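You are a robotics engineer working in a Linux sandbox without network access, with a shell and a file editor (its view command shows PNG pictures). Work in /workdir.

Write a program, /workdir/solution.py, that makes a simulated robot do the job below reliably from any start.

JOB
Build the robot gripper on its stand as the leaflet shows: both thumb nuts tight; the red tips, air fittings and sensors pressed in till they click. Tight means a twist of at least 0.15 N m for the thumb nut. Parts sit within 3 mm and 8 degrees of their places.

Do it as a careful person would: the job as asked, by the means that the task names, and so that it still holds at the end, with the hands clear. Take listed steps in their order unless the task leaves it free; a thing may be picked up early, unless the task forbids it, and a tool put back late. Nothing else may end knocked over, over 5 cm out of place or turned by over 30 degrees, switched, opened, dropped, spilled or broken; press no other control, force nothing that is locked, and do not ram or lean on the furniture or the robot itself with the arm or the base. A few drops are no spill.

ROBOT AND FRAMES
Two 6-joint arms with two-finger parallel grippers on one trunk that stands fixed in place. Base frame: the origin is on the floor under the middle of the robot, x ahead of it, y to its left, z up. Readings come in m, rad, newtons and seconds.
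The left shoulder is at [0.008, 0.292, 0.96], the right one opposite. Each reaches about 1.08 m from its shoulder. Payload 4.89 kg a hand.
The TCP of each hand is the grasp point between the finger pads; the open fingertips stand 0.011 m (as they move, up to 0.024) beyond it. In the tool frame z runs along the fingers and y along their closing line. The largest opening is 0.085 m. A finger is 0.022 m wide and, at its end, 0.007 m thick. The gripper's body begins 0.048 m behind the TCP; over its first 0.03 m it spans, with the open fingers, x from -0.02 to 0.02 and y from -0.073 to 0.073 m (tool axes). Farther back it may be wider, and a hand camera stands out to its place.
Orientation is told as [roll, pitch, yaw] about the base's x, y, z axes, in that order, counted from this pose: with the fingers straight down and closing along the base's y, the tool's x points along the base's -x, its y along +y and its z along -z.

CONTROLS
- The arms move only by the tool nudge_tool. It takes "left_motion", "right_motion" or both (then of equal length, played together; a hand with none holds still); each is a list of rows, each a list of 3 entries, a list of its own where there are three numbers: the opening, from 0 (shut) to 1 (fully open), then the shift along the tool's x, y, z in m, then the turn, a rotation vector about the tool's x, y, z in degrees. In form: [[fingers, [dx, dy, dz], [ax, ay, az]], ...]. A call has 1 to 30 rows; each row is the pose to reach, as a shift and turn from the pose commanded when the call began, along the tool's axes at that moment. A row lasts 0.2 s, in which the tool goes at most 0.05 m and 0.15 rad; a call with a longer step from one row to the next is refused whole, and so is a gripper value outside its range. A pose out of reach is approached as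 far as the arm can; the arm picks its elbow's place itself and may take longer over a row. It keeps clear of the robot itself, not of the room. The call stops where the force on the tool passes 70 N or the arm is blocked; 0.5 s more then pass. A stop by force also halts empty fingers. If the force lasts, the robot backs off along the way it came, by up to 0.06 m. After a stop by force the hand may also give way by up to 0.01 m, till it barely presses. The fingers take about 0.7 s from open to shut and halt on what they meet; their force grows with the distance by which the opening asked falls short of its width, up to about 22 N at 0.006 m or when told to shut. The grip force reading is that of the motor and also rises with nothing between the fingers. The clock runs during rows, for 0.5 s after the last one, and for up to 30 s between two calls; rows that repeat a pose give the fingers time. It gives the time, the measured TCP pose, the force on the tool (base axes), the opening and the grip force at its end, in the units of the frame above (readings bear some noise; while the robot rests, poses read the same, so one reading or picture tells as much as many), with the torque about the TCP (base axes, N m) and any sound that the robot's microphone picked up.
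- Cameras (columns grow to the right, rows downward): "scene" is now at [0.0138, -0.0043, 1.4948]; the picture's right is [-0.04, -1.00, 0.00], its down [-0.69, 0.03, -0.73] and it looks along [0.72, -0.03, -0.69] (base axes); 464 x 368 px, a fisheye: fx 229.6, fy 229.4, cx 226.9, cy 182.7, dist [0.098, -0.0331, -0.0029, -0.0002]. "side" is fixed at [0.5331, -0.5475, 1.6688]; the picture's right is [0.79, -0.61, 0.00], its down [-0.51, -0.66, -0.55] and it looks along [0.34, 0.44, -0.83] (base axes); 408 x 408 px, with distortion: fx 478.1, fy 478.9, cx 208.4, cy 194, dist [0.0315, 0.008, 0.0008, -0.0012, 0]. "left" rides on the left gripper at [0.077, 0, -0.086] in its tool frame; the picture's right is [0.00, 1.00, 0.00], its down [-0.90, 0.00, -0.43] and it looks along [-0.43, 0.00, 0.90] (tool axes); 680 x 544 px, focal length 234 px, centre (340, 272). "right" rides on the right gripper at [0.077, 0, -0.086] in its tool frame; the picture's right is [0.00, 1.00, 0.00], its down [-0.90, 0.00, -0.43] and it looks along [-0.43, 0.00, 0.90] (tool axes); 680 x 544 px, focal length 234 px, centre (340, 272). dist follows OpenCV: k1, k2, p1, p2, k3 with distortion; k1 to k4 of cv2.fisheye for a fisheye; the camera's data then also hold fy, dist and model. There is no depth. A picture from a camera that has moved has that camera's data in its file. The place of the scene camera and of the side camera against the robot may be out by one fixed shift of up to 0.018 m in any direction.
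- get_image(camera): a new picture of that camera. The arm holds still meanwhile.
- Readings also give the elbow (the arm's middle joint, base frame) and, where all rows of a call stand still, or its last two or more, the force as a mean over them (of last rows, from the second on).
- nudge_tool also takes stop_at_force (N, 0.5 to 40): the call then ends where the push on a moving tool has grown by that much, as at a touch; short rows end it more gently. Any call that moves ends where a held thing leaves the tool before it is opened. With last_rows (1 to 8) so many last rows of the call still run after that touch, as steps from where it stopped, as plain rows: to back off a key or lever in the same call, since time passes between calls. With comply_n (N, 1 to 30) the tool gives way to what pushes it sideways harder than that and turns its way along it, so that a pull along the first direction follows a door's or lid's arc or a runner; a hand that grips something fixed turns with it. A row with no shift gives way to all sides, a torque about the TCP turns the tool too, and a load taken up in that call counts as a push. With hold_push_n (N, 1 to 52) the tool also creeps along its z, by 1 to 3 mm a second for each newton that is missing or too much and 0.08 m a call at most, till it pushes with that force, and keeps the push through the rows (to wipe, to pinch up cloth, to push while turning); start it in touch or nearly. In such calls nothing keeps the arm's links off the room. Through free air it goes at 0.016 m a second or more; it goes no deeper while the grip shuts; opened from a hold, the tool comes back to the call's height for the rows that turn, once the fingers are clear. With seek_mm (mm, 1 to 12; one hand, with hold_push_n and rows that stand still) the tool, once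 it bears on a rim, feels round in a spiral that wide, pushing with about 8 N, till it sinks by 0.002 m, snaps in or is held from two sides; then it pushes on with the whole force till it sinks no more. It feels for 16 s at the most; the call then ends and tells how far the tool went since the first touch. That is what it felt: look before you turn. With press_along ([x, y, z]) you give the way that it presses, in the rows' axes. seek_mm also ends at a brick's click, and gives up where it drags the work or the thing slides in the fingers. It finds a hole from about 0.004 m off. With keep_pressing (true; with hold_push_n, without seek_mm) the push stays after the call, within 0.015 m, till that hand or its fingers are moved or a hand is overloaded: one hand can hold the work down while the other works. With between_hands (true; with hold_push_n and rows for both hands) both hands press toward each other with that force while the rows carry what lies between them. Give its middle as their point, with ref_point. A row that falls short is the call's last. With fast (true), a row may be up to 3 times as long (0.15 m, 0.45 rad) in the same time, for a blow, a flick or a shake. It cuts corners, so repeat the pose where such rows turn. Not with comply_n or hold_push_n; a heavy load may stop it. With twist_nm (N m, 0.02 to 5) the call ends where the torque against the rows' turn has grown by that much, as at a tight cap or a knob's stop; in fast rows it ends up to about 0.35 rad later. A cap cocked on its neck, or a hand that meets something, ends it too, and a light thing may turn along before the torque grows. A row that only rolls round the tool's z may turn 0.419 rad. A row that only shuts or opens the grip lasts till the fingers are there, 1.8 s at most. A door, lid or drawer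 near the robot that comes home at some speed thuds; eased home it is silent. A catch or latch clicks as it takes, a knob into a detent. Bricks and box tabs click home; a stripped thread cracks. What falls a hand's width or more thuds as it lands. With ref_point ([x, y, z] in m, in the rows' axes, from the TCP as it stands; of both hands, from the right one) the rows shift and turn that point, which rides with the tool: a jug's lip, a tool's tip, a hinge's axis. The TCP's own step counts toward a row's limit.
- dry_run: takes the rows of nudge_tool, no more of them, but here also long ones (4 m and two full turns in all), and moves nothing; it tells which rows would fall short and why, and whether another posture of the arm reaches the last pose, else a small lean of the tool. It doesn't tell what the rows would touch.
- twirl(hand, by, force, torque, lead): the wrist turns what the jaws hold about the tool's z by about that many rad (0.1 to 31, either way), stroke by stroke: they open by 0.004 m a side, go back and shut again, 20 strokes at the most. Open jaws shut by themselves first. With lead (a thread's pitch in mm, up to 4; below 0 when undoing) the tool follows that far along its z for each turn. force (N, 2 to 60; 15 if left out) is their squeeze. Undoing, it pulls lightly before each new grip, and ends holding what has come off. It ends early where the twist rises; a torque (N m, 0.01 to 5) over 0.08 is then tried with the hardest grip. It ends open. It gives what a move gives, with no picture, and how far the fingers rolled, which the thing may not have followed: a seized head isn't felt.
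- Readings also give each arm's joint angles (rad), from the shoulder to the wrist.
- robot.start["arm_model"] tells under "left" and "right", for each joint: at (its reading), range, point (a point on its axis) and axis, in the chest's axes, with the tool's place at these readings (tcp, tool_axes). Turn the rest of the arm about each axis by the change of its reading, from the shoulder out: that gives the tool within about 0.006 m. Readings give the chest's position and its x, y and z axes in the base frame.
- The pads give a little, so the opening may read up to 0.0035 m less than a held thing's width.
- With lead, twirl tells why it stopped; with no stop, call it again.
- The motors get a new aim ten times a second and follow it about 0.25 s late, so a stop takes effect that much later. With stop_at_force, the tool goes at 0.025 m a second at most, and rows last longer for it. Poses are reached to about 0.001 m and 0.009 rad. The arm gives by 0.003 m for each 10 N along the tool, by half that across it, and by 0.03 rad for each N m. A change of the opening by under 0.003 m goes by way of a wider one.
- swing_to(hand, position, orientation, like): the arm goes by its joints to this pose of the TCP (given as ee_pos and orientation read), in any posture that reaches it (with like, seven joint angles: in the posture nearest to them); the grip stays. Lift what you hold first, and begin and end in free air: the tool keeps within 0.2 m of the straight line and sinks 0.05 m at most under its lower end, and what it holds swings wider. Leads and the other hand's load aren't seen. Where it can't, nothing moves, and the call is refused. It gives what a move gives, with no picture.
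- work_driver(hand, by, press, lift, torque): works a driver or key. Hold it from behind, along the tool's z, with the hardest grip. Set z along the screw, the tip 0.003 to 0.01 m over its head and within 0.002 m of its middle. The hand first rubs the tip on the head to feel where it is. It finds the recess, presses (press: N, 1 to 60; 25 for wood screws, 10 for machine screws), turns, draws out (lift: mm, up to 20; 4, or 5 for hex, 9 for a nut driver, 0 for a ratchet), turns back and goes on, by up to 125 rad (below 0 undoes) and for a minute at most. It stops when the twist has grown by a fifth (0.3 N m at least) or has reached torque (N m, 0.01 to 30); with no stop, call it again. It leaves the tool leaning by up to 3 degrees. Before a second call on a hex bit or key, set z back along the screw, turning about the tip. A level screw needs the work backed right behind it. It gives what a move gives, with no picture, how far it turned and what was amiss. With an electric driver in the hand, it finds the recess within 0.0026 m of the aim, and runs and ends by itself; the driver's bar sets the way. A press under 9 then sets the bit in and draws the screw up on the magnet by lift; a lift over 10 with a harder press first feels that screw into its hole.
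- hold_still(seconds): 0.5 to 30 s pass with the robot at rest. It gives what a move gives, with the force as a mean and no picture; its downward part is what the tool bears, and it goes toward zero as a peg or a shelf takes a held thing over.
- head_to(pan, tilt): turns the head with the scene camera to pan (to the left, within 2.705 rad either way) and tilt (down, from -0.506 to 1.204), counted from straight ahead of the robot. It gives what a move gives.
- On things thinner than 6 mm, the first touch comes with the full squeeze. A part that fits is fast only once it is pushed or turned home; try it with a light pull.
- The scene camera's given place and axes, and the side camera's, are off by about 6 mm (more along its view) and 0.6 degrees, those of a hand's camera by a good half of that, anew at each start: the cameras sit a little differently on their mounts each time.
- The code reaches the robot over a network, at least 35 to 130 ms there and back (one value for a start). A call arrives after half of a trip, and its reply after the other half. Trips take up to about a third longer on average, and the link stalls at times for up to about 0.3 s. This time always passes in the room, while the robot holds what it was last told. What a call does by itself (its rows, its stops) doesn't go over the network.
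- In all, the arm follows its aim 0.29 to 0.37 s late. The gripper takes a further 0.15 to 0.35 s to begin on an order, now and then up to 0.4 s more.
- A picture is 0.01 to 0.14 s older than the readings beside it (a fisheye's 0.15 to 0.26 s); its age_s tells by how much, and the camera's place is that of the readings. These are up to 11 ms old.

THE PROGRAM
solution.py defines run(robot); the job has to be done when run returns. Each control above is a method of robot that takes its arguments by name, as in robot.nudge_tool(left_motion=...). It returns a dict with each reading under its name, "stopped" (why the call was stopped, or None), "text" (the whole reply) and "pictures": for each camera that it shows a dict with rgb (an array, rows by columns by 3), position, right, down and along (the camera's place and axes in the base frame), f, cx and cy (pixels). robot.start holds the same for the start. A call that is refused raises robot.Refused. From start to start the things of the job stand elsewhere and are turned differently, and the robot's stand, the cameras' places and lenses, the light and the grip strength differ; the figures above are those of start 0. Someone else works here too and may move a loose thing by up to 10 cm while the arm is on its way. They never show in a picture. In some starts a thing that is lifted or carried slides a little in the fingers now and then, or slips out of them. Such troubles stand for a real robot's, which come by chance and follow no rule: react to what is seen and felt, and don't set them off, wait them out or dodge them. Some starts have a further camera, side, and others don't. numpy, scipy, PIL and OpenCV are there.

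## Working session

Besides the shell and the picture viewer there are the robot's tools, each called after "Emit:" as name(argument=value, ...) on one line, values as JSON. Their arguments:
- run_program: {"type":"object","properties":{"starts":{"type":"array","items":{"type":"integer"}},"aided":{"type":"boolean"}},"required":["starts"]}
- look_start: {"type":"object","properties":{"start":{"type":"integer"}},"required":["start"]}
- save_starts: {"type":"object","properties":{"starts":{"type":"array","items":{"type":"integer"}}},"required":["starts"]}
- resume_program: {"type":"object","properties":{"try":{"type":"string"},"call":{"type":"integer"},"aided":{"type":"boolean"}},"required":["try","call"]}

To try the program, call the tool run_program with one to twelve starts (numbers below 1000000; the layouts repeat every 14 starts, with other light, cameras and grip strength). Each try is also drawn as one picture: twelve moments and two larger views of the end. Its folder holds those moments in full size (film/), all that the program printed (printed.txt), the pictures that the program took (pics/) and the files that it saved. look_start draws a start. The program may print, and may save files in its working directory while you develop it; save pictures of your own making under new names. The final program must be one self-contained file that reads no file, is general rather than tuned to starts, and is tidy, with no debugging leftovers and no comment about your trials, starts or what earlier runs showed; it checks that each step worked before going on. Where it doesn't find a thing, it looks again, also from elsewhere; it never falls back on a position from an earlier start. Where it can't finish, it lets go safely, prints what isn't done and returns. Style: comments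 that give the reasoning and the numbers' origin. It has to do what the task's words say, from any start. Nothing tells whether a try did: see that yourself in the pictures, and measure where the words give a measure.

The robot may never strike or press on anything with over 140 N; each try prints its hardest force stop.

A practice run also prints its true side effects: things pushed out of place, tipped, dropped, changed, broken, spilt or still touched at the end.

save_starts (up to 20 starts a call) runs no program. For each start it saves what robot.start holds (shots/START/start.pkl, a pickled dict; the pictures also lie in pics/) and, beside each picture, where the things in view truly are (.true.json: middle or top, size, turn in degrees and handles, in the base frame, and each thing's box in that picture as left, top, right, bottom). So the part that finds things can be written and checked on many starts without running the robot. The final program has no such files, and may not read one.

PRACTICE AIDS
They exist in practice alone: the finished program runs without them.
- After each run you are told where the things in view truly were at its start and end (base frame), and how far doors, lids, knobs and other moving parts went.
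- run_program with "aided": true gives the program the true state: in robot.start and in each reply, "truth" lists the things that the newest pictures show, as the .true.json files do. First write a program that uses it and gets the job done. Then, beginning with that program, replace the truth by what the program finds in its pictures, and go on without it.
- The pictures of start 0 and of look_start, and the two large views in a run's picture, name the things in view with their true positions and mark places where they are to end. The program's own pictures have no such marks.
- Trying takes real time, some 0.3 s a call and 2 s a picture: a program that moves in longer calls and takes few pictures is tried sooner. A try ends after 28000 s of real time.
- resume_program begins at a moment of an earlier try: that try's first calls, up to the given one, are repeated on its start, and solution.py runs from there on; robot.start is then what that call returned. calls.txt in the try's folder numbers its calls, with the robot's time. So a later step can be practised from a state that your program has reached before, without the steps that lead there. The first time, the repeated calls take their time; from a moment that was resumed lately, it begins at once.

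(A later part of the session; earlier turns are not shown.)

```bash
cd /workdir && cat src/p0_*.py src/p1_*.py
```

```text
import contextlib
import functools
import itertools
import math

import cv2
import numpy as np
from numpy.linalg import inv, norm
from scipy.spatial import ConvexHull
from scipy.spatial.transform import Rotation

MM = 1e-3
DEG = math.pi / 180
UP = np.array([0.0, 0.0, 1.0])
DOWN = np.diag([-1.0, 1.0, -1.0])   # the tool's axes at orientation [0, 0, 0]


class Trouble(Exception):
    """A step went wrong; the message says how."""


class NoWay(Trouble):
    """No clear way to a pose is known; nothing has moved."""


# ---------------------------------------------------------------- poses (4 x 4, metres)

def spin(w):
    return cv2.Rodrigues(np.asarray(w, float))[0]


def unspin(R):
    return Rotation.from_matrix(R[:3, :3]).as_rotvec()


def frame(R=np.eye(3), p=(0, 0, 0)):
    T = np.eye(4)
    T[:3, :3], T[:3, 3] = R, p
    return T


def flat(x, y, z, yaw=0.0):
    return frame(spin([0, 0, yaw]), (x, y, z))


def twist(v):
    return frame(spin(v[3:6]), v[:3])


def apply(T, X):
    return X @ T[:3, :3].T + T[:3, 3]


def shifted(T, d):
    return frame(T[:3, :3], T[:3, 3] + d)


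def raised(T, h):
    return shifted(T, h * UP)


def unit(v):
    return v / (norm(v, axis=-1, keepdims=True) + 1e-12)


def wrap(a):
    return (a + math.pi) % (2 * math.pi) - math.pi


def apart(A, B):
    """Distance and angle between two poses."""
    return norm(A[:3, 3] - B[:3, 3]), norm(unspin(A[:3, :3].T @ B[:3, :3]))


def tool_axes(yaw, lean=(0, 0)):
    """The tool turned by yaw, its fingers then swung from straight down toward lean (x, y; rad)."""
    return spin([lean[1], -lean[0], 0]) @ spin([0, 0, yaw]) @ DOWN


def yaw_and_lean(T):
    lean = unit(T[:2, 2]) * math.acos(np.clip(-T[2, 2], -1, 1))
    R = tool_axes(0, lean).T @ T[:3, :3]
    return math.atan2(-R[1, 0], R[0, 0]), lean


# ---------------------------------------------------------------- shapes (given in mm)

def rect(x0, x1, y0, y1):
    return np.array([[x0, y0], [x1, y0], [x1, y1], [x0, y1]], float)


def ngon(x, y, d, n=12):
    a = np.arange(n) * 2 * np.pi / n
    return np.stack([x + d / 2 * np.cos(a), y + d / 2 * np.sin(a)], 1)


def spaced(a, b, step):
    """Evenly spread points between a and b, about step apart."""
    a, b = np.asarray(a, float), np.asarray(b, float)
    n = max(1, round(norm(b - a) / step))
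    return a + np.multiply.outer((np.arange(n) + 0.5) / n, b - a)


def depth_in(planes, P):
    """Signed distance of points from convex solids (rows of 14 planes); short at corners."""
    return (P @ planes[..., :3].reshape(-1, 3).T - planes[..., 3].ravel()).reshape(len(P), -1, 14).max(2)


class Shape:
    """A thing made of upright prisms: its edges to fit, its coloured skin and its solids."""

    def __init__(self, step=1.5):
        self.step = step
        self.points, self.tangents = np.zeros((0, 3)), np.zeros((0, 3))
        self.skin, self.facing, self.paint = np.zeros((0, 3)), np.zeros((0, 3)), np.zeros(0, int)
        self.corners, self.planes = np.zeros((0, 3)), np.zeros((0, 14, 4))
        self.rounds = []

    def edge(self, P, T):
        self.points = np.vstack([self.points, P * MM])
        self.tangents = np.vstack([self.tangents, np.broadcast_to(T, P.shape)])
        return self

    def line(self, a, b):
        return self.edge(spaced(a, b, self.step), unit(np.subtract(b, a)))

    def loop(self, poly, z):
        for a, b in zip(poly, np.roll(poly, -1, 0)):
            self.line([*a, z], [*b, z])
        return self

    def ring(self, x, y, d, z):
        P = ngon(0, 0, d, max(12, round(np.pi * d / self.step)))
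        return self.edge(np.c_[P + [x, y], np.full(len(P), z)], unit(np.c_[-P[:, 1], P[:, 0], 0 * P[:, 0]]))

    def solid(self, corners):
        planes = np.unique(ConvexHull(corners * MM).equations.round(7), axis=0) * [1, 1, 1, -1]
        self.planes = np.concatenate([self.planes, np.resize(planes, (1, 14, 4))])
        self.corners = np.vstack([self.corners, corners * MM])
        return self

    def prism(self, poly, z0, z1, paint=None):
        self.solid(np.array([[*p, z] for p in poly for z in (z0, z1)]))
        if paint is not None:
            step = 2 * self.step
            lid = itertools.product(*(spaced(c.min(), c.max(), step) for c in poly.T))
            patches = [[*p, z, 0, 0, n] for p in lid for z, n in ((z0, -1), (z1, 1))
                       if cv2.pointPolygonTest(poly.astype(np.float32), p, True) > 0.7]
            for a, b in zip(poly, np.roll(poly, -1, 0)):
                patches += [[*p, z, *unit(b - a)[::-1] * [1, -1], 0]
                            for p in spaced(a, b, step) for z in spaced(z0, z1, step)]
            patches = np.array(patches)
            self.skin = np.vstack([self.skin, patches[:, :3] * MM])
            self.facing = np.vstack([self.facing, patches[:, 3:]])
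            self.paint = np.r_[self.paint, [paint] * len(patches)]
            bare = depth_in(self.planes, self.skin + self.facing * 0.2 * MM).min(1) > 0
            self.skin, self.facing, self.paint = self.skin[bare], self.facing[bare], self.paint[bare]
        return self

    def faint(self):
        """Edges that show too seldom or too vaguely to be fitted."""
        return Shape(self.step)

    def walls(self, poly, z0, z1):
        for p in poly:
            self.line([*p, z0], [*p, z1])
        return self.loop(poly, z0)

    def box(self, x0, x1, y0, y1, z0, z1, paint=None, sides=True):
        poly = rect(x0, x1, y0, y1)
        (self if sides else self.faint).walls(poly, z0, z1)
        return self.prism(poly, z0, z1, paint).loop(poly, z1)

    def rod(self, x, y, d, z0, z1, paint=None):
        self.rounds.append((x, y, d / 2, spaced(z0, z1, self.step)))
        return self.prism(ngon(x, y, d), z0, z1, paint).ring(x, y, d, z0).ring(x, y, d, z1)

    def solids_at(self, T):
        n = self.planes[..., :3] @ T[:3, :3].T
        return np.concatenate([n, (self.planes[..., 3] + n @ T[:3, 3])[..., None]], 2)

    def edges(self, eye):
        """Points and tangents of the edges seen from eye, with the outlines of round pieces."""
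        P, T = [self.points], [self.tangents]
        for x, y, r, z in self.rounds:
            d = eye[:2] / MM - [x, y]
            for side in (-1, 1):
                a = math.atan2(d[1], d[0]) + side * math.acos(r / max(r, norm(d)))
                P.append(np.c_[0 * z + x + r * math.cos(a), 0 * z + y + r * math.sin(a), z] * MM)
                T.append(np.tile(UP, (len(z), 1)))
        P, T = np.vstack(P), np.vstack(T)
        seen = ~hidden(self.planes, P, eye)
        return P[seen], T[seen]


def hidden(planes, P, eye):
    """Whether a solid lies between each point and the eye. The solids are shrunk by 0.25 mm so
    that a point on a face that is turned to the eye counts as seen."""
    normals, offsets = planes[..., :3].reshape(-1, 3), planes[..., 3].ravel() - 0.25 * MM
    a = (P @ normals.T - offsets).reshape(len(P), len(planes), 14)
    b = (normals @ eye - offsets).reshape(1, len(planes), 14)
    t = a / np.where(a == b, 1e-9, a - b)
    enters = np.where(a > 0, np.where(b > 0, 2, t), 0).max(2)
    leaves = np.where((a <= 0) & (b > 0), t, 1).min(2)
    return (enters < leaves).any(1)


def onto(solids, points):
    """The points, each lifted to the top of the solids that stand over it."""
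    top = points[..., 2]
    for planes in solids:
        slopes = np.where(np.abs(planes[:, 2]) < 1e-6, 1e-6, planes[:, 2])
        z = (planes[:, 3] - points[..., :2] @ planes[:, :2].T) / slopes
        high, low = z[..., slopes > 0].min(-1), z[..., slopes < 0].max(-1)
        top = np.where(high > low, np.maximum(top, high), top)
    return np.concatenate([points[..., :2], top[..., None]], -1)


# ---------------------------------------------------------------- the things of the job
# All sizes are in mm, measured from close pictures. Edges are rounded, so the heights of the
# drawn edges lie a little under the full heights.

TABLE_Z = 0.74
METAL, DARK, RED, BLUE, YELLOW, TABLE = range(6)


def stand_shape():
    """Its frame: origin on the table under its middle, x along the studs, y toward the leaflet."""
    s = Shape(2.5).box(-84.3, 84.3, -54.4, 54.4, 0, 9.4, sides=False)
    s.box(-57.6, 57.6, -27.65, 27.65, 9.4, 29.5, sides=False)
    s.faint.loop(rect(-45, 45, -48, -36), 10).loop(rect(-39, 39, -44.5, -39.5), 10)     # a label and its print
    for a in (-1, 1):
        s.ring(22 * a, 0, 11.05, 29.5).rod(47 * a, 0, 5.75, 29.5, 102.2)
        for b in (-1, 1):
            s.ring(76 * a, 46 * b, 8.75, 13).ring(76 * a, 46 * b, 4.2, 13)
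    return s


def leaflet_shape():
    """The leaflet on its easel; origin in the middle of its lower edge."""
    s = Shape(8).solid(np.array([[x, y, z] for x in (-210, 210)
                                 for y, z in ((0, 0), (144, 267), (192, 267), (192, 0))]))
    face = np.array([[-210, 0, 2], [210, 0, 2], [210, 143, 267], [-210, 143, 267]])
    for a, b in zip(face, np.roll(face, -1, 0)):
        s.line(a, b)
    return s


def strip_shape():
    """The black strip with six holes, which the job doesn't need."""
    s = Shape(3).box(-110, 110, -20, 20, 0, 16.6, DARK, sides=False)
    for x, d in zip(range(-90, 91, 36), (10.6, 10.6, 8.4, 8.4, 12.6, 12.6)):
        s.ring(x, 0, d, 16.6)
    return s


def adapter_shape():
    s = Shape(2.2).box(-57.7, 57.7, -27.9, 27.9, 0, 13.2, BLUE, sides=False)
    for a in (-1, 1):
        s.ring(47 * a, 0, 6.4, 13.2).ring(22 * a, 0, 10, 13.2)
    return s


def housing_shape():
    s = Shape(2.2).box(-87.5, 87.5, -27.8, 27.8, 0, 17.5, METAL, sides=False).rod(0, 0, 5.6, 17.5, 35)
    pocket = np.array([(35.4, -21.8), (35.4, -8.2), (13, -8.2), (13, 8.2), (35.4, 8.2), (35.4, 21.8)])
    for poly in (rect(-57.6, 57.6, -27.8, 27.8), np.vstack([pocket, -pocket])):
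        s.loop(poly, 29.3).faint.walls(poly, 17.5, 29.3)
    for a in (-1, 1):
        for wall in ((-57.6, 57.6, 21.8, 27.8), (35.4, 57.6, -21.8, 21.8), (13, 35.4, -8.2, 8.2)):
            s.prism(a * rect(*wall), 17.5, 29.3, METAL)
        s.ring(47 * a, 0, 6.6, 29.3)
        for y, outer, inner in ((13.9, 20.7, 11.9), (-13.9, 16.7, 7.1)):    # yellow port, blue port
            s.ring(74.7 * a, y * a, outer, 17.6).ring(74.7 * a, y * a, inner, 17.6)
    return s


def cover_shape():
    s = Shape(2.2).box(-57.5, 57.5, -27.6, 27.6, 0, 7.2, DARK)
    for a, z in itertools.product((-1, 1), (0, 7.2)):
        s.ring(47 * a, 0, 6.6, z).loop(a * rect(6.8, 31.4, 8.5, 21.6), z)
    return s.ring(0, 0, 12.3, 0).ring(0, 0, 12.3, 7.2)


def turned_shape(*pieces, bore=None):
    """A round part from its pieces (diameter, top, paint), bottom up."""
    s, bottom = Shape(1.3), 0
    for d, top, paint in pieces:
        s.rod(0, 0, d, bottom, top, paint)
        bottom = top
    return s.ring(0, 0, bore, bottom).ring(0, 0, bore, 0) if bore else s


STAND, LEAFLET = stand_shape(), leaflet_shape()
# The table and the wall behind it, in the stand's frame.
ROOM = Shape(8).box(-429, 429, -263.5, 333, -40, 0, sides=False).prism(rect(-2000, 2000, 335, 600), -700, 2000)
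UNSEEN = Shape().prism(rect(-429, 429, -263, 333), 0, 62)       # where parts may stand, till that is known
IDLE_HAND = Shape().prism(rect(-130, 130, -130, 130), -320, 30)     # a hand and its wrist, tool frame


def faces(width, z0, z1, breadth=0, angle=90, middle=(0, 0), cost=0.0):
    """A pair of faces to grip, width apart along the direction angle; round ones have no breadth.
    Their own frame has its y across them."""
    return [(width, (z0, z1), breadth, flat(middle[0] * MM, middle[1] * MM, 0, (angle - 90) * DEG), cost)]


def block(x, y, dx, dy, z0, z1):
    """The grips on a block. Those across its corners serve only to fetch it from the edge of reach."""
    across = math.atan2(dy, dx) / DEG
    return (faces(dy, z0, z1, dx - 2, 90, (x, y)) + faces(dx, z0, z1, dy - 2, 0, (x, y), 0.3)
            + [faces(math.hypot(dx, dy) - 1, z0, z1, 0, a, (x, y), 4.0)[0] for a in (across, -across)])


def ends(height, size, x=0, y=0):
    """The grip on a part's top and underside, on a patch of this size."""
    return [(height, (-size / 2, size / 2), size, frame(spin([90 * DEG, 0, 0]), np.array([x, y, height / 2]) * MM), 0.3)]


DIRECTIONS = Rotation.random(300, 0).apply(UP)


class Kind:
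    """A kind of part. Its frame: origin in the middle of its underside, z up as it is mounted.
    ways: how many turns about z leave it the same (0: all); reversible: the same upside down;
    free: how high over its underside the fingertips must stay for it to go home;
    spare: further faces, by which it can be got out of an awkward place."""

    def __init__(self, name, count, shape, ways, faces, free, spare=(), reversible=False):
        self.name, self.count, self.shape, self.ways = name, count, shape, ways
        self.faces, self.free, self.spare, self.reversible = faces, free * MM, spare, reversible
        self.paint = np.bincount(shape.paint, minlength=5) / len(shape.paint)
        self.middle = shape.skin.mean(0)        # near enough to its centre of mass
        self.size = np.ptp(shape.corners, axis=0).max()
        self.balls = np.pad(np.vstack([shape.corners, shape.skin[::len(shape.skin) // 60]]), ((0, 0), (0, 1)))
        self.rests = self.find_rests()

    def find_rests(self):
        """Poses in which it can lie on a table with its middle over the origin, upright first:
        the faces of its hull from which it would have to be tipped by 8 degrees or more."""
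        hull, rests = ConvexHull(self.shape.corners), []
        for *normal, offset in sorted(np.unique(hull.equations.round(6), axis=0).tolist(), key=lambda e: e[2]):
            normal = np.array(normal)
            twins = [normal * [a, a, b] for a in ((1, -1) if self.ways == 2 else (1,))
                     for b in ((1, -1) if self.reversible else (1,))]
            if any(abs(n[2] + T[2, 2]) < 0.02 if self.ways == 0 else n @ T[2, :3] < -0.99 for n in twins for T in rests):
                continue
            R = Rotation.align_vectors([-UP], [normal])[0].as_matrix()
            T = frame(R, np.r_[-(R @ self.middle)[:2], -offset])
            P = apply(T, self.shape.corners)
            foot = cv2.convexHull((P[P[:, 2] < 0.3 * MM, :2] / MM).astype(np.float32))
            if cv2.pointPolygonTest(foot, (0, 0), True) * MM > math.tan(8 * DEG) * apply(T, self.middle)[2]:
                rests.append(T)
        return rests

    def outlines(self):
        """For each of DIRECTIONS, 48 of the edge points that are seen from there, with their tangents."""
        seen = [np.hstack(self.shape.edges(self.middle + 0.25 * d)) for d in DIRECTIONS]
        return np.array([E[np.linspace(0, len(E) - 1, 48).astype(int)] for E in seen], np.float32)

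    def turns(self):
        """The turns that leave it the same; those of a round part 15 degrees apart."""
        turns = np.array([flat(0, 0, 0, a) for a in np.arange(0, 359, 360 / (self.ways or 24)) * DEG])
        flip = frame(np.diag([1, -1, -1]), [0, 0, self.shape.corners[:, 2].max()])
        return np.concatenate([turns, turns @ flip]) if self.reversible else turns


DOWEL = Kind("dowel", 2, turned_shape((9.9, 26.8, METAL)), 0, faces(10, 1, 27), 17, ends(28, 7), reversible=True)
ADAPTER = Kind("adapter plate", 1, adapter_shape(), 2, faces(56, 1, 13, 16), 2, faces(56, 1, 13, 60), reversible=True)
HOUSING = Kind("housing", 1, housing_shape(), 2, faces(56, 6, 29, 16), 6, faces(56, 1, 29, 60))
PINION = Kind("pinion", 1, turned_shape((18.6, 10.2, YELLOW), (11, 19.7, YELLOW), bore=5.9), 0,
              faces(12, 11, 20) + faces(17.5, 1, 10, cost=0.3), 13, ends(20, 8))
RACK = Kind("rack", 2, Shape().box(-31.7, 31.7, -5.8, 6.5, 0, 11, METAL).box(11, 27.3, -5.8, 6.5, 11, 32.6, METAL), 1,
            block(19.1, 0.3, 16.3, 13, 12, 33), 14,
            faces(13, 1, 11, 50, 90, (0, 0.3)) + faces(64, 1, 11, 11, 0) + ends(34, 12, 19.1) + ends(11.5, 12, -5))
COVER = Kind("cover plate", 1, cover_shape(), 2, faces(56, 1, 7, 16), 1.2, faces(56, 1, 7, 60))
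COLLAR = Kind("collar", 2, turned_shape((15.8, 8.4, DARK), bore=6.6), 0, faces(16, 1, 8), 1.5, ends(9, 11), reversible=True)
NUT = Kind("thumb nut", 2, turned_shape((16, 4.6, YELLOW), (21.4, 17.1, YELLOW), bore=5.8), 0,
           faces(21.2, 6, 17), 8.5, ends(18, 12))
FINGER = Kind("finger", 2, Shape().box(-12, 12, -17, 16.7, 0, 17.5, METAL).box(-4.9, 4.9, -17, -0.8, 17.5, 58.6, METAL), 1,
              block(0, -8.8, 10, 16.4, 24, 52), 24, block(0, 0, 24, 34, 1, 17)[:2] + ends(60, 9, 0, -8.8))
TIP = Kind("red tip", 2, Shape().box(-8.2, 8.2, -11.2, 11.2, 0, 20.3, RED).loop(rect(-5.2, 5.2, -8.4, 8.4), 0), 2,
           block(0, 0, 17, 23, 3, 20), 3, ends(22, 14))
SENSOR = Kind("sensor", 2, turned_shape((11.3, 18, METAL), (16, 22, METAL), (12.4, 35.3, METAL), (13.2, 46.3, YELLOW)), 0,
              faces(14, 27, 47), 27, faces(11.5, 1, 18) + ends(48, 8))
FITTING = Kind("air fitting", 2, turned_shape((7.1, 12.5, YELLOW), (13.2, 21.7, METAL), (13, 32.8, DARK),
                                              (13.8, 36.9, BLUE), bore=4.9), 0, faces(13.8, 22, 37), 22, ends(38, 6))
KINDS = [DOWEL, ADAPTER, HOUSING, PINION, RACK, COVER, COLLAR, NUT, FINGER, TIP, SENSOR, FITTING]
STRIP = Kind("strip", 1, strip_shape(), 2, [], 0)
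STRIP.rests = STRIP.rests[:1]
RISE = 12 * MM      # the cover plate starts on a rest this high
RISER = Shape().box(-49, 49, -11, 11, 0, 2).box(-42, -34, -21, 21, 0, 12).box(34, 42, -21, 21, 0, 12)
```

```bash
cd /workdir && cat src/p2_*.py
```

```text
# ---------------------------------------------------------------- pictures

# The hand camera in the tool's frame, as the robot's description gives it: 25.4 degrees toward
# the fingers. Its axes are the picture's right, down and along.
CAMERA = frame(spin([-0.3487, -0.3505, 1.5428]), [0.077, 0, -0.086])
# Spread of a camera's true mount (shift, turn) and focal length about the given ones.
MOUNT_SPREAD = np.array([5 * MM] * 3 + [0.01] * 3 + [0.003])
# Mean and spread of log(red / green), log(green / blue) and log(green), less the table's.
COLOURS = [(TABLE, (0, 0, 0), (0.016, 0.03, 0.12)), (TABLE, (0, 0.02, -0.25), (0.025, 0.04, 0.15)),   # lit, shaded
           (METAL, (-0.08, -0.14, 0.05), (0.025, 0.06, 0.28)),      # a top mirrors the ceiling,
           (METAL, (-0.02, 0.01, -0.48), (0.025, 0.05, 0.14)),      # a side the table
           (DARK, (-0.08, -0.16, -0.8), (0.03, 0.05, 0.2)), (DARK, (-0.03, 0, -1.4), (0.05, 0.1, 0.3)),
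           (RED, (1.05, 0, -1.4), (0.25, 0.12, 0.4)), (BLUE, (-0.41, -0.6, -0.6), (0.1, 0.12, 0.35)),
           (YELLOW, (0.18, 0.85, -0.45), (0.07, 0.28, 0.45))]


class Lens:
    """A hand's camera: its data, and the correction that calibration finds for them."""

    def __init__(self, picture):
        self.f = picture["f"]
        self.centre = np.array([picture["cx"], picture["cy"]]) - 0.5
        self.size = np.array(picture["rgb"].shape[1::-1])
        self.fix = np.zeros(7)
        self.table = None       # the table's colour in its last picture


class Sight:
    """The geometry of a hand camera's picture from one pose of the tool."""

    def __init__(self, lens, tool):
        self.lens, self.tool = lens, tool

    def pose(self):
        return self.tool @ CAMERA @ twist(self.lens.fix)

    def eye(self):
        return self.pose()[:3, 3]

    def project(self, X):
        C = self.pose()
        c = (X - C[:3, 3]) @ C[:3, :3]
        return c[..., :2] / np.maximum(c[..., 2:], MM) * self.lens.f * (1 + self.lens.fix[6]) + self.lens.centre

    def shows(self, uv):
        """Whether pixels lie in the picture and clear of the open fingers, which fill its lower
        corners from 43 px under its middle on and leave a gap 150 px wide."""
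        u, v = np.moveaxis(uv - self.lens.centre, -1, 0)
        return (np.abs(uv - self.lens.size / 2) < self.lens.size / 2 - 4).all(-1) \
            & ((v < 36) | ((np.abs(u) < 66) & (v < 150)))


def sample(image, uv):
    flat_uv = uv.reshape(-1, uv.shape[-2], 2).astype(np.float32)
    values = cv2.remap(image, flat_uv, None, cv2.INTER_LINEAR, borderMode=cv2.BORDER_REPLICATE)
    return values.reshape(uv.shape[:-1] + image.shape[2:])


def ridges(tone):
    """The edges of a picture, each with a strength of up to 1. Their directions are doubled, so
    that it doesn't matter on which side an edge is brighter."""
    doubled = ((cv2.Sobel(tone, -1, 1, 0, scale=1 / 8) + 1j * cv2.Sobel(tone, -1, 0, 1, scale=1 / 8)) ** 2).sum(2)
    doubled /= np.abs(doubled) + 0.04
    return cv2.GaussianBlur(np.dstack([doubled.real, doubled.imag]).astype(np.float32), (0, 0), 0.8)


class View(Sight):
    """A picture of a hand camera."""

    def __init__(self, lens, tool, rgb):
        super().__init__(lens, tool)
        self.rgb = rgb
        # The square root makes the grain about equally strong in dark and in bright places.
        self.tone = cv2.GaussianBlur(np.sqrt(rgb.astype(np.float32) + 4), (0, 0), 0.6)
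        self.ridges = ridges(self.tone)

    def read_colours(self, table):
        """How well each pixel fits each paint (0 to 255). Colours count against that of the points
        table, which takes out the light and the camera's cast."""
        logs = np.log(cv2.GaussianBlur(self.rgb.astype(np.float32), (0, 0), 0.7) + 8)
        uv = self.project(table)
        if self.shows(uv).sum() > 20:
            self.lens.table = np.median(sample(logs, uv[self.shows(uv)]), axis=0)
        red, green, blue = cv2.split(logs - self.lens.table)
        colour, odds = (red - green, green - blue, green), np.full((6,) + green.shape, 1e-7, np.float32)
        for paint, mean, spread in COLOURS:
            near = 1 / (1 + sum(((c - m) / s) ** 2 for c, m, s in zip(colour, mean, spread)) / 6)
            odds[paint] += (near * near) ** 2 * np.sqrt(near) / math.prod(spread) ** 0.6
        self.paints = cv2.merge(list((odds / odds.sum(0) * 255).astype(np.uint8)))

    def outline(self, shape, T, cover=None):
        """The thing's edge points that this picture shows (own frame), their pixels and normals."""
        P, tangents = shape.edges(apply(inv(T), self.eye()))
        X = apply(T, P)
        uv = self.project(X)
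        along = unit(self.project(X + tangents @ T[:3, :3].T * 1e-4) - uv)
        keep = self.shows(uv)
        if cover is not None and len(cover):
            keep &= ~hidden(cover, X, self.eye())
        return P[keep], uv[keep], along[keep, ::-1] * [-1, 1]

    def nearest_edge(self, uv, normal, reach):
        """For each pixel, how far along its normal the next clear edge lies, and a weight."""
        steps = np.arange(-reach - 1, reach + 1.01, 0.5)
        line = uv[:, None] + steps[:, None] * normal[:, None]
        aside = (normal[:, ::-1] * [1, -1])[:, None]
        profile = sum(sample(self.tone, line + k * aside) for k in (-1, 0, 1)) / 3
        slope, steps = norm(profile[:, 2:] - profile[:, :-2], axis=2), steps[2:-2]
        before, here, after = slope[:, :-2], slope[:, 1:-1], slope[:, 2:]
        merit = ((here >= before) & (here >= after)) * here / (here + 0.6) * np.exp(-0.5 * (steps / reach) ** 2)
        best = np.arange(len(uv)), merit.argmax(1)
        a, b, c = before[best], here[best], after[best]
        offset = steps[best[1]] + 0.25 * (a - c) / np.minimum(a - 2 * b + c, -1e-6)
        return offset, (merit[best] > 0) * b ** 2 / (b ** 2 + 0.3 ** 2)


def scan(shape, pose_of, steps, counts, views, cover=None):
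    """Tries a grid of the numbers x, so many steps either way from 0, for the one that lays the
    edges of shape at pose_of(x) best on those of the pictures."""
    grid = np.array(list(itertools.product(*(range(-n, n + 1) for n in counts))))
    score = -1e-3 * norm(grid, axis=1)
    for view in views:
        P, uv, normal = (A[::len(A) // 100 | 1] for A in view.outline(shape, pose_of(np.zeros(len(steps))), cover))
        if len(P):
            moves = np.array([view.project(apply(pose_of(d), P)) - uv for d in np.diag(steps)])
            doubled = np.c_[normal[:, 0] ** 2 - normal[:, 1] ** 2, 2 * normal.prod(1)]
            score += (sample(view.ridges, uv + np.tensordot(grid, moves, 1)) * doubled).sum(2).mean(1)
    return grid[score.argmax()] * steps


def fit(shape, pose_of, start, spread, views, reaches, cover=None):
    """Moves the numbers x till the edges of shape at pose_of(x) lie on edges of the pictures
    (Gauss-Newton, strays weighted down). spread says how far x may be from start, reaches how
    many pixels each round searches. Returns x and the share of the edges that were found."""
    start, spread = np.array(start, float), np.array(spread, float)
    x, found = start.copy(), 0.0
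    for reach in reaches:
        T, matches = pose_of(x), []
        for view in views:
            P, uv, normal = view.outline(shape, T, cover)
            if len(P):
                offset, weight = view.nearest_edge(uv, normal, reach)
                matches.append((view, P, uv + offset[:, None] * normal, normal, weight))
        if not matches:
            return x, 0.0

        def misfit(y):
            Ty = pose_of(y)
            return np.concatenate([((v.project(apply(Ty, P)) - uv) * n).sum(1) for v, P, uv, n, _ in matches])

        weight, error = np.concatenate([m[4] for m in matches]), misfit(x)
        J = np.stack([(misfit(x + d) - error) / d.sum() for d in np.diag(spread * 1e-4)], 1)
        left = error
        for _ in range(6):
            w = weight / (1 + (left / max(0.4, reach / 4)) ** 2)
            step = np.linalg.solve(J.T @ (w[:, None] * J) + np.diag(spread ** -2),
                                   (start - x) / spread ** 2 - J.T @ (w * error))
            left = error + J @ step
        x, found = x + step, np.mean(weight * np.exp(-left ** 2))
    pose_of(x)
    return x, found


def fit_stand(start, views, reaches, height_spread=1e-5):
    """The stand's x, y, z and yaw. The cameras' mounts are fitted along with them."""
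    lenses = list({id(v.lens): v.lens for v in views}.values())

    def pose_of(x):
        for lens, fix in zip(lenses, x[4:].reshape(-1, 7)):
            lens.fix = fix
        return flat(*x[:4])

    x, found = fit(STAND, pose_of, np.concatenate([start] + [lens.fix for lens in lenses]),
                   np.r_[0.02, 0.02, height_spread, 0.1, np.tile(MOUNT_SPREAD, len(lenses))], views, reaches)
    return x[:4], found


def stand_guesses(view, count=4):
    """Places where the outlines of the stand's base and block, each seen square from above at
    its own height, best match the picture's edges."""
    cell, corner = 3 * MM, np.array([0.3, -0.6])
    grid = corner + np.moveaxis(np.mgrid[:330, :400], 0, -1) * cell
    fields = []
    for z in (9.4 * MM, 29.5 * MM):
        uv = view.project(np.dstack([grid, np.full(grid.shape[:2], TABLE_Z + z)]))
        fields.append((z, cv2.split(ridges(sample(view.tone, uv)) * view.shows(uv)[..., None])))
    best, turn = np.zeros(grid.shape[:2]), np.zeros(grid.shape[:2])
    for yaw in np.arange(-180, 0, 3) * DEG:
        score = 1.0
        for z, field in fields:
            level = np.abs(STAND.points[:, 2] - z) < MM
            P, T = (A[level] @ spin([0, 0, yaw]).T for A in (STAND.points, STAND.tangents))
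            kernel = np.zeros((71, 71), complex)
            np.add.at(kernel, tuple(np.round(P[:, :2] / cell + 35).astype(int).T), -(T[:, 1] + 1j * T[:, 0]) ** 2 / len(P))
            score = score * np.maximum(0, cv2.filter2D(field[0], -1, kernel.real) + cv2.filter2D(field[1], -1, kernel.imag))
        turn[score > best] = yaw
        best = np.maximum(best, score)
    guesses = []
    for _ in range(count):
        at = np.unravel_index(best.argmax(), best.shape)
        guesses.append(np.r_[grid[at], TABLE_Z, turn[at]])
        best[norm(grid - grid[at], axis=2) < 15 * MM] = 0
    return guesses
```

```bash
cd /workdir && cat src/p3_*.py
```

```text
# ---------------------------------------------------------------- finding parts

class Thing:
    """A part, with its pose as last seen or felt. It isn't sure if it lies askew or on something else."""

    def __init__(self, kind, pose, sure=True):
        self.kind, self.pose, self.sure = kind, pose, sure
        self.match, self.mounted = 1.0, False
        self.dbg = ()

    def middle(self):
        return apply(self.pose, self.kind.middle)

    def solids(self):
        return self.kind.shape.solids_at(self.pose)

    def upright(self):
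        return (abs(self.pose[2, 2]) if self.kind.reversible else self.pose[2, 2]) > 0.98

    def confirm(self, views, cover):
        """Whether the pictures show it about where it is thought to be. Its pose stays unless they
        put it 1.5 mm or more aside: a single picture misjudges rounded edges by up to 1 mm."""
        seen = settle(Thing(self.kind, self.pose), views, cover)
        moves = norm(apply(seen.pose, self.kind.shape.corners) - apply(self.pose, self.kind.shape.corners), axis=1)
        self.match = seen.match
        self.dbg = (seen.match, (seen.middle() - self.middle()) / MM, apart(seen.pose, self.pose)[1] / DEG)
        if seen.match > 0.45 and moves.max() > 1.5 * MM:
            self.pose = seen.pose
        return seen.match > 0.45

    def refit(self, views, cover, shifts, turns, reaches=(6, 4, 3, 2, 2)):
        """Fits its whole pose, which may be out by these shifts (mm) and turns (degrees) in its own axes."""
        start = self.pose
        x, self.match = fit(self.kind.shape, lambda x: start @ twist(x), np.zeros(6),
                            np.r_[np.multiply(shifts, MM), np.multiply(turns, DEG)], views, reaches, cover)
        self.dbg = (self.match, x[:3] / MM, x[3:] / DEG)
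        if self.match > 0.45:
            self.pose = start @ twist(x)
        return self.match > 0.45

    def overlaps(self, solids):
        """Whether a good share of it would lie inside these solids."""
        return len(solids) and (depth_in(solids, apply(self.pose, self.kind.shape.skin[::3])).min(1) < -MM).mean() > 0.06


def occupancy(views, points, blind):
    """For a grid of points, how surely something stands at each: it must look unlike the table
    from all sides, and two pictures must show it. Also the mean paints seen there."""
    total, logs, paints, count = 1e-6, 0, 0, 0
    for view in views:
        uv, coarse = view.project(points), points[::4, ::4]
        behind = hidden(blind, coarse.reshape(-1, 3), view.eye()).reshape(coarse.shape[:2])
        weight = view.shows(uv) * np.exp(-((points - view.eye()) ** 2).sum(2) / 0.3 ** 2)
        weight *= cv2.resize(behind.astype(np.float32), weight.shape[::-1]) < 0.5
        seen = sample(view.paints, uv) / 255
        total, count = total + weight, count + (weight > 0.02)
        logs, paints = logs + weight * np.log(1.03 - seen[..., TABLE]), paints + weight[..., None] * seen
    return np.exp(logs / total) * (count >= 2), paints / total[..., None]


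def best_views(views, point, cover, count):
    """The nearest pictures that show a point, from directions as different as may be."""
    above = point + [[0, 0, 0.005], [0, 0, 0.03]]
    worth = np.array([v.shows(v.project(above)).all() / norm(v.eye() - point) ** 2
                      * (1 - 0.45 * hidden(cover, above, v.eye()).sum()) for v in views])
    directions, chosen = unit(np.array([v.eye() - point for v in views])), []
    while len(chosen) < count and worth.max() > 1.0:
        chosen.append(worth.argmax())
        worth = worth * (1 - np.exp((directions @ directions[chosen[-1]] - 1) / 0.04))
    return [views[i] for i in chosen]


def paint_evidence(shape, poses, views, every=1):
    """For each pose, how well the pictures show the paints of the faces that are turned to them:
    -0.4 where they show something else, 0.6 where all agrees; and the area that this covers."""
    P, facing, paint = shape.skin[::every], shape.facing[::every], shape.paint[::every]
    X = P @ poses[:, :3, :3].transpose(0, 2, 1) + poses[:, None, :3, 3]
    facing = facing @ poses[:, :3, :3].transpose(0, 2, 1)
    total, area = 0, 1e-6
    for view in views:
        uv = view.project(X)
        weight = np.maximum(0, (unit(view.eye() - X) * facing).sum(2) - 0.15) * view.shows(uv)
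        if len(poses) == 1:
            weight = weight * ~hidden(shape.planes, P, apply(inv(poses[0]), view.eye()))
        u, v = np.moveaxis(np.clip(np.round(uv), 0, view.lens.size - 1).astype(int), -1, 0)
        total, area = total + (weight * (view.paints[v, u, paint] / 255 - 0.4)).sum(1), area + weight.sum(1)
    return total / area, area * every * shape.step ** 2 / len(views)


def settle(thing, views, cover, leeway=0.004):
    """Fits a part's place on the surface it lies on, within leeway of where it is thought to be.
    thing.match becomes the share of its edges that were found."""
    pivot = flat(*thing.middle())
    lying = inv(pivot) @ thing.pose
    turns = not (thing.kind.ways == 0 and abs(thing.pose[2, 2]) > 0.98)

    def pose_of(x):
        return pivot @ flat(x[0], x[1], 0, x[2]) @ lying

    shift = max(MM, leeway / 5)
    x = scan(thing.kind.shape, pose_of, [shift, shift, min(4 * DEG, 2.5 * shift / thing.kind.size)],
             [round(leeway / shift)] * 2 + [4 * turns], views, cover)
    x, thing.match = fit(thing.kind.shape, pose_of, x, [0.003, 0.003, 0.1 if turns else 1e-5], views, (3, 2, 2), cover)
    thing.pose = pose_of(x)
    return thing


def identify(point, kinds, views, cover):
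    """The part that best explains what the pictures show round a point of the surface, or None.
    Every way in which each kind can lie is tried by its colours, the best ones by their edges."""
    guesses = []
    for kind in kinds:
        step = max(0.003, kind.size / 22)
        shifts = [(x, y, 0) for x in range(-2, 3) for y in range(-2, 3) if x * x + y * y < 8]
        for rest, lift in itertools.product(kind.rests, (0, RISE) if kind is COVER else (0,)):
            standing = abs(rest[2, 2]) > 0.98
            span = 1 if standing and kind.ways == 0 else 180 if standing and kind.ways == 2 else 360
            turns = np.array([flat(*point + lift * UP, a * DEG) @ rest for a in range(0, span, 15 if kind.size < 0.1 else 8)])
            poses = np.repeat(turns, len(shifts), 0)
            poses[:, :3, 3] += np.tile(shifts, (len(turns), 1)) * step
            evidence, area = paint_evidence(kind.shape, poses, views[:3], len(kind.shape.skin) // 90 | 1)
            scores = (evidence * np.sqrt(area)).reshape(len(turns), -1) * (1.3 if rest is kind.rests[0] else 1)
            for _ in range(min(3 if rest is kind.rests[0] else 1, len(turns))):
                turn, shift = np.unravel_index(scores.argmax(), scores.shape)
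                guesses.append((scores.max(), Thing(kind, poses[turn * len(shifts) + shift]), step))
                scores[np.arange(turn - 1, turn + 2) % len(turns)] = -99
    best, best_score = None, 0
    for score, thing, step in sorted(guesses, key=lambda g: -g[0])[:10]:
        if score > 0:
            settle(thing, views, cover, 1.3 * step)
            evidence, area = (a[0] for a in paint_evidence(thing.kind.shape, thing.pose[None], views))
            score = (thing.match - 0.4 + 0.4 * evidence + 0.05 * thing.upright()) * area ** 0.3
            thing.dbg = (round(float(thing.match), 2), round(float(evidence), 2))
            DBG.append((round(float(score), 2), thing.kind.name, thing.pose[2, :3].round(1).tolist(), *thing.dbg))
            # A part shows over half of its edges and most of its paints; other things seldom both.
            if score > best_score and thing.match > 0.45 and thing.match + evidence / 2 > 0.65 and not thing.overlaps(cover):
                best, best_score = thing, score
    return best and settle(best, views, cover)


def edge_evidence(kind, poses, views, fields):
    """For each pose, how well the part's edges lie along those of the fields, one for each picture."""
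    R, t, total = poses[:, :3, :3].astype(np.float32), poses[:, None, :3, 3].astype(np.float32), 0
    for view, field in zip(views, fields):
        outline = kind.outlines[((((view.eye() - t) @ R)[:, 0] - kind.middle) @ DIRECTIONS.T).argmax(1)]
        X = outline[..., :3] @ R.transpose(0, 2, 1) + t
        uv = view.project(X)
        u, v = np.moveaxis(view.project(X + MM * outline[..., 3:] @ R.transpose(0, 2, 1)) - uv, -1, 0)
        ridge = sample(field, uv)
        total = total + ((ridge[..., 0] * (v * v - u * u) - 2 * ridge[..., 1] * u * v) / (u * u + v * v + 0.02)).mean(1)
    return total / len(views)


def strange_edges(view, kind, known, cover):
    """The picture's edges, less those of the known (shape, pose) and of the hand. For a coloured
    kind the rims of its colours count half: knurls and teeth have edges all over."""
    open_view = view.shows(np.dstack(np.meshgrid(*map(np.arange, view.lens.size)))).astype(np.uint8)[..., None]
    field = view.ridges * open_view
    for shape, pose in known:
        for u, v in np.vstack([view.outline(s, pose, cover)[1] for s in (shape, shape.faint)]).round().astype(int):
            cv2.circle(field, (u, v), 2, (0, 0), -1)
    if kind.paint[METAL] > 0.1:
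        return field
    colour = cv2.GaussianBlur(view.paints[..., kind.paint.argmax()].astype(np.float32) / 100, (0, 0), 0.8)
    return (field + ridges(np.dstack([colour, colour])) * open_view) / 2


def hunt(kind, views, fields, ground, spots, cover):
    """Likely poses of a part that lies in any way on anything, each as (worth, Thing). ground is a
    grid of points on top of all that is known; the part's middle is sought over spots. Poses are
    drawn by chance and let down onto the ground, the best ones improved in ever smaller steps."""
    rng, tries = np.random.default_rng(0), 4000 + 20 * len(spots)
    axes = inv(np.array([ground[0, 1] - ground[0, 0], ground[1, 0] - ground[0, 0]])[:, :2])
    heights, probes = ground[..., 2].astype(np.float32), kind.balls[:, :3] - kind.middle

    def turned(R, spread):
        return Rotation.from_rotvec(rng.normal(size=(len(R), 3)) * spread).as_matrix() @ R

    def let_down(R, middles, leeway):
        P = probes @ R.transpose(0, 2, 1)
        z = (sample(heights, (P[..., :2] + middles[:, None, :2] - ground[0, 0, :2]) @ axes) - P[..., 2]).max(1)
        poses = np.tile(np.eye(4), (len(R), 1, 1))
        poses[:, :3, :3] = R
        poses[:, :3, 3] = np.c_[middles[:, :2], np.clip(middles[:, 2], z - leeway, z + leeway)] - R @ kind.middle
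        return poses

    def rate(R, middles, leeway, blur):
        soft = [cv2.GaussianBlur(field, (0, 0), blur) * math.hypot(1, blur) for field in fields]
        lots = [let_down(R[i:i + 5000], middles[i:i + 5000], leeway) for i in range(0, len(R), 5000)]
        return np.concatenate(lots), np.concatenate([
            edge_evidence(kind, T, views, soft) + 0.4 * paint_evidence(kind.shape, T, views, len(kind.shape.skin) // 40 | 1)[0]
            for T in lots])

    R = turned(np.array(kind.rests)[rng.integers(len(kind.rests), size=tries), :3, :3], [0, 0, 9])
    R = turned(R, np.outer(rng.choice([0, 0.4], tries), [1, 1, 0]))       # half of them lean
    poses, scores = rate(R, spots[rng.integers(len(spots), size=tries)], 0, 2.5)
    for share, step, blur in ((1, 4, 2.5), (0.7, 3, 2), (0.5, 2.5, 1.5), (0.25, 2, 1.5), (0.15, 1.5, 1), (0.1, 1, 0.7), (0.05, 0.6, 0.5)):
        poses = poses[np.argsort(-scores)]
        R, middles = poses[:, :3, :3], poses[:, :3, 3] + poses[:, :3, :3] @ kind.middle
        cells = np.c_[middles / (6 * MM), 2 * R[:, :, 2], 1.5 * R[:, :, 0] * (kind.ways > 0)].round()
        keep = np.sort(np.unique(cells, axis=0, return_index=True)[1])[:5 + int(share * tries / 200)]   # no two alike
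        steps = np.tile(np.linspace(0, 1.4 * step * MM, 40), len(keep))[:, None]
        poses, scores = rate(turned(np.repeat(R[keep], 40, 0), steps / (kind.size / 2)),
                             np.repeat(middles[keep], 40, 0) + rng.normal(size=(len(steps), 3)) * steps, 2.5 * MM, blur)
        best = scores.reshape(-1, 40).argmax(1) + 40 * np.arange(len(keep))
        poses, scores = poses[best], scores[best]
    found = []
    for i in np.argsort(-scores)[:4]:
        thing = Thing(kind, poses[i], sure=False)
        thing.refit(views, cover, (2, 2, 2), (5, 5, 5 if kind.ways else 1e-3), (2, 2))
        # A match counts for less where most of the part would be out of sight.
        shown = np.mean([len(v.outline(kind.shape, thing.pose, cover)[0]) / len(kind.shape.edges(apply(inv(thing.pose), v.eye()))[0])
                         for v in views])
        found.append((scores[i] + thing.match * min(1, shown / 0.55), thing))
    return found


DBG = []


def detect(views, points, blind, known, wanted):
    """The wanted parts (a list of kinds) that the pictures show over a grid of points (2 mm apart)
    of the table. blind hides the table; known is all that is known to stand on it. The big parts
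    go first; then sensors and fittings by their caps, since their stems mirror the table."""
    found, cover = [], known
    low = occupancy(views, points + 6 * MM * UP, blind)
    rounds = [([k for k in wanted if k.size > 0.1], 6 * MM, None, 8, 0.55), ([SENSOR], 44 * MM, YELLOW, 1.5, 0.55),
              ([FITTING], 36 * MM, BLUE, 1.5, 0.4), ([k for k in wanted if k.size < 0.1], 6 * MM, None, 2, 0.2)]

    def sought(kinds):      # a poor match may yet be bettered
        return [k for k in dict.fromkeys(kinds) if sum(t.kind is k and t.match > 0.58 for t in found) < wanted.count(k)]

    for kinds, height, cap, blur, least in rounds:
        if not sought(kinds):
            continue
        filled, paints = low if cap is None else occupancy(views, points + height * UP, blind)
        filled = filled * (1 if cap is None else paints[..., cap])
        tried, fresh = np.zeros(filled.shape, bool), cover
        for _ in range(12 + 3 * len(kinds)):
            for solid, z in itertools.product(fresh, (2 * MM, 12 * MM, height)):
                filled[(points @ solid[:, :3].T + z * solid[:, 2] - solid[:, 3]).max(2) < 5 * MM] = 0
            peaks, fresh = cv2.GaussianBlur(filled, (0, 0), blur) * ~tried, []
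            if not sought(kinds) or peaks.max() < least:
                break
            # From the peak to the middle of the blob round it.
            at = points[np.unravel_index(peaks.argmax(), peaks.shape)]
            tried |= norm(points - at, axis=2) < (4 + 4.5 * blur) * MM
            blobs = cv2.connectedComponents((peaks > 0.55 * peaks.max()).astype(np.uint8))[1]
            blob = (blobs == blobs.flat[peaks.argmax()]) & (norm(points - at, axis=2) < 25 * blur * MM)
            middle, seen = points[blob].mean(0), np.average(paints[blob], 0, filled[blob] + 1e-6)
            likely = [k for k in sought(kinds) if seen @ np.r_[k.paint > 0.08, 0] > 0.15]
            for seed in [middle] + [at] * int(norm(at - middle) > 4 * MM):
                near = best_views(views, seed, cover, 4)
                DBG.clear()
                thing = identify(seed, likely, near, cover) if len(near) > 1 else None
                if VERBOSE: print(cap, seed, round(peaks.max(), 2), len(near), sorted(DBG, reverse=True)[:2])
                if thing:
                    thing.dbg += (round(float(peaks.max()), 2),)
                    # What was taken for a small part may turn out to be a piece of this one.
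                    fresh = thing.solids()
                    found = [t for t in found if not t.overlaps(fresh)] + [thing]
                    for poorer in sorted((t for t in found if t.kind is thing.kind), key=lambda t: -t.match)[wanted.count(thing.kind):]:
                        found.remove(poorer)
                    cover = np.concatenate([known] + [t.solids() for t in found])
                    break
    return found


VERBOSE = False


def place_leaflet(views, start):
    """The leaflet's pose; it is loose, and may stand some centimetres from start. Its rim is where
    white, which holds more blue than table or wall, begins: printed lines have white on both sides."""
    rim, along = LEAFLET.points[::2], LEAFLET.tangents[::2]
    inward = LEAFLET.points.mean(0) - rim
    inward = unit(inward - along * (inward * along).sum(1, keepdims=True))
    blues = [np.log(view.rgb[..., 2].astype(np.float32) + 8) for view in views]

    def contrast(poses):
        total = 0
        for view, blue in zip(views, blues):
            inner, outer = (view.project(P @ poses[:, :3, :3].transpose(0, 2, 1) + poses[:, None, :3, 3])
                            for P in (rim + 4 * MM * inward, rim - 4 * MM * inward))
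            total += (np.clip(sample(blue, inner) - sample(blue, outer), -0.15, 0.15) * view.shows(outer)).sum(1)
        return total

    for ranges in (((102, 6), (36, 4), (7.5, 1.5)), ((6, 2), (4, 1), (1.5, 0.5))):     # mm, mm, degrees: span and step
        poses = np.array([start @ flat(x * MM, y * MM, 0, a * DEG)
                          for x, y, a in itertools.product(*(np.arange(-span, span + 0.1, step) for span, step in ranges))])
        start = poses[contrast(poses).argmax()]
    x, _ = fit(LEAFLET, lambda x: start @ flat(x[0], x[1], 0, x[2]), np.zeros(3), [0.002, 0.002, 0.01], views, (3, 2))
    return start @ flat(x[0], x[1], 0, x[2])
```

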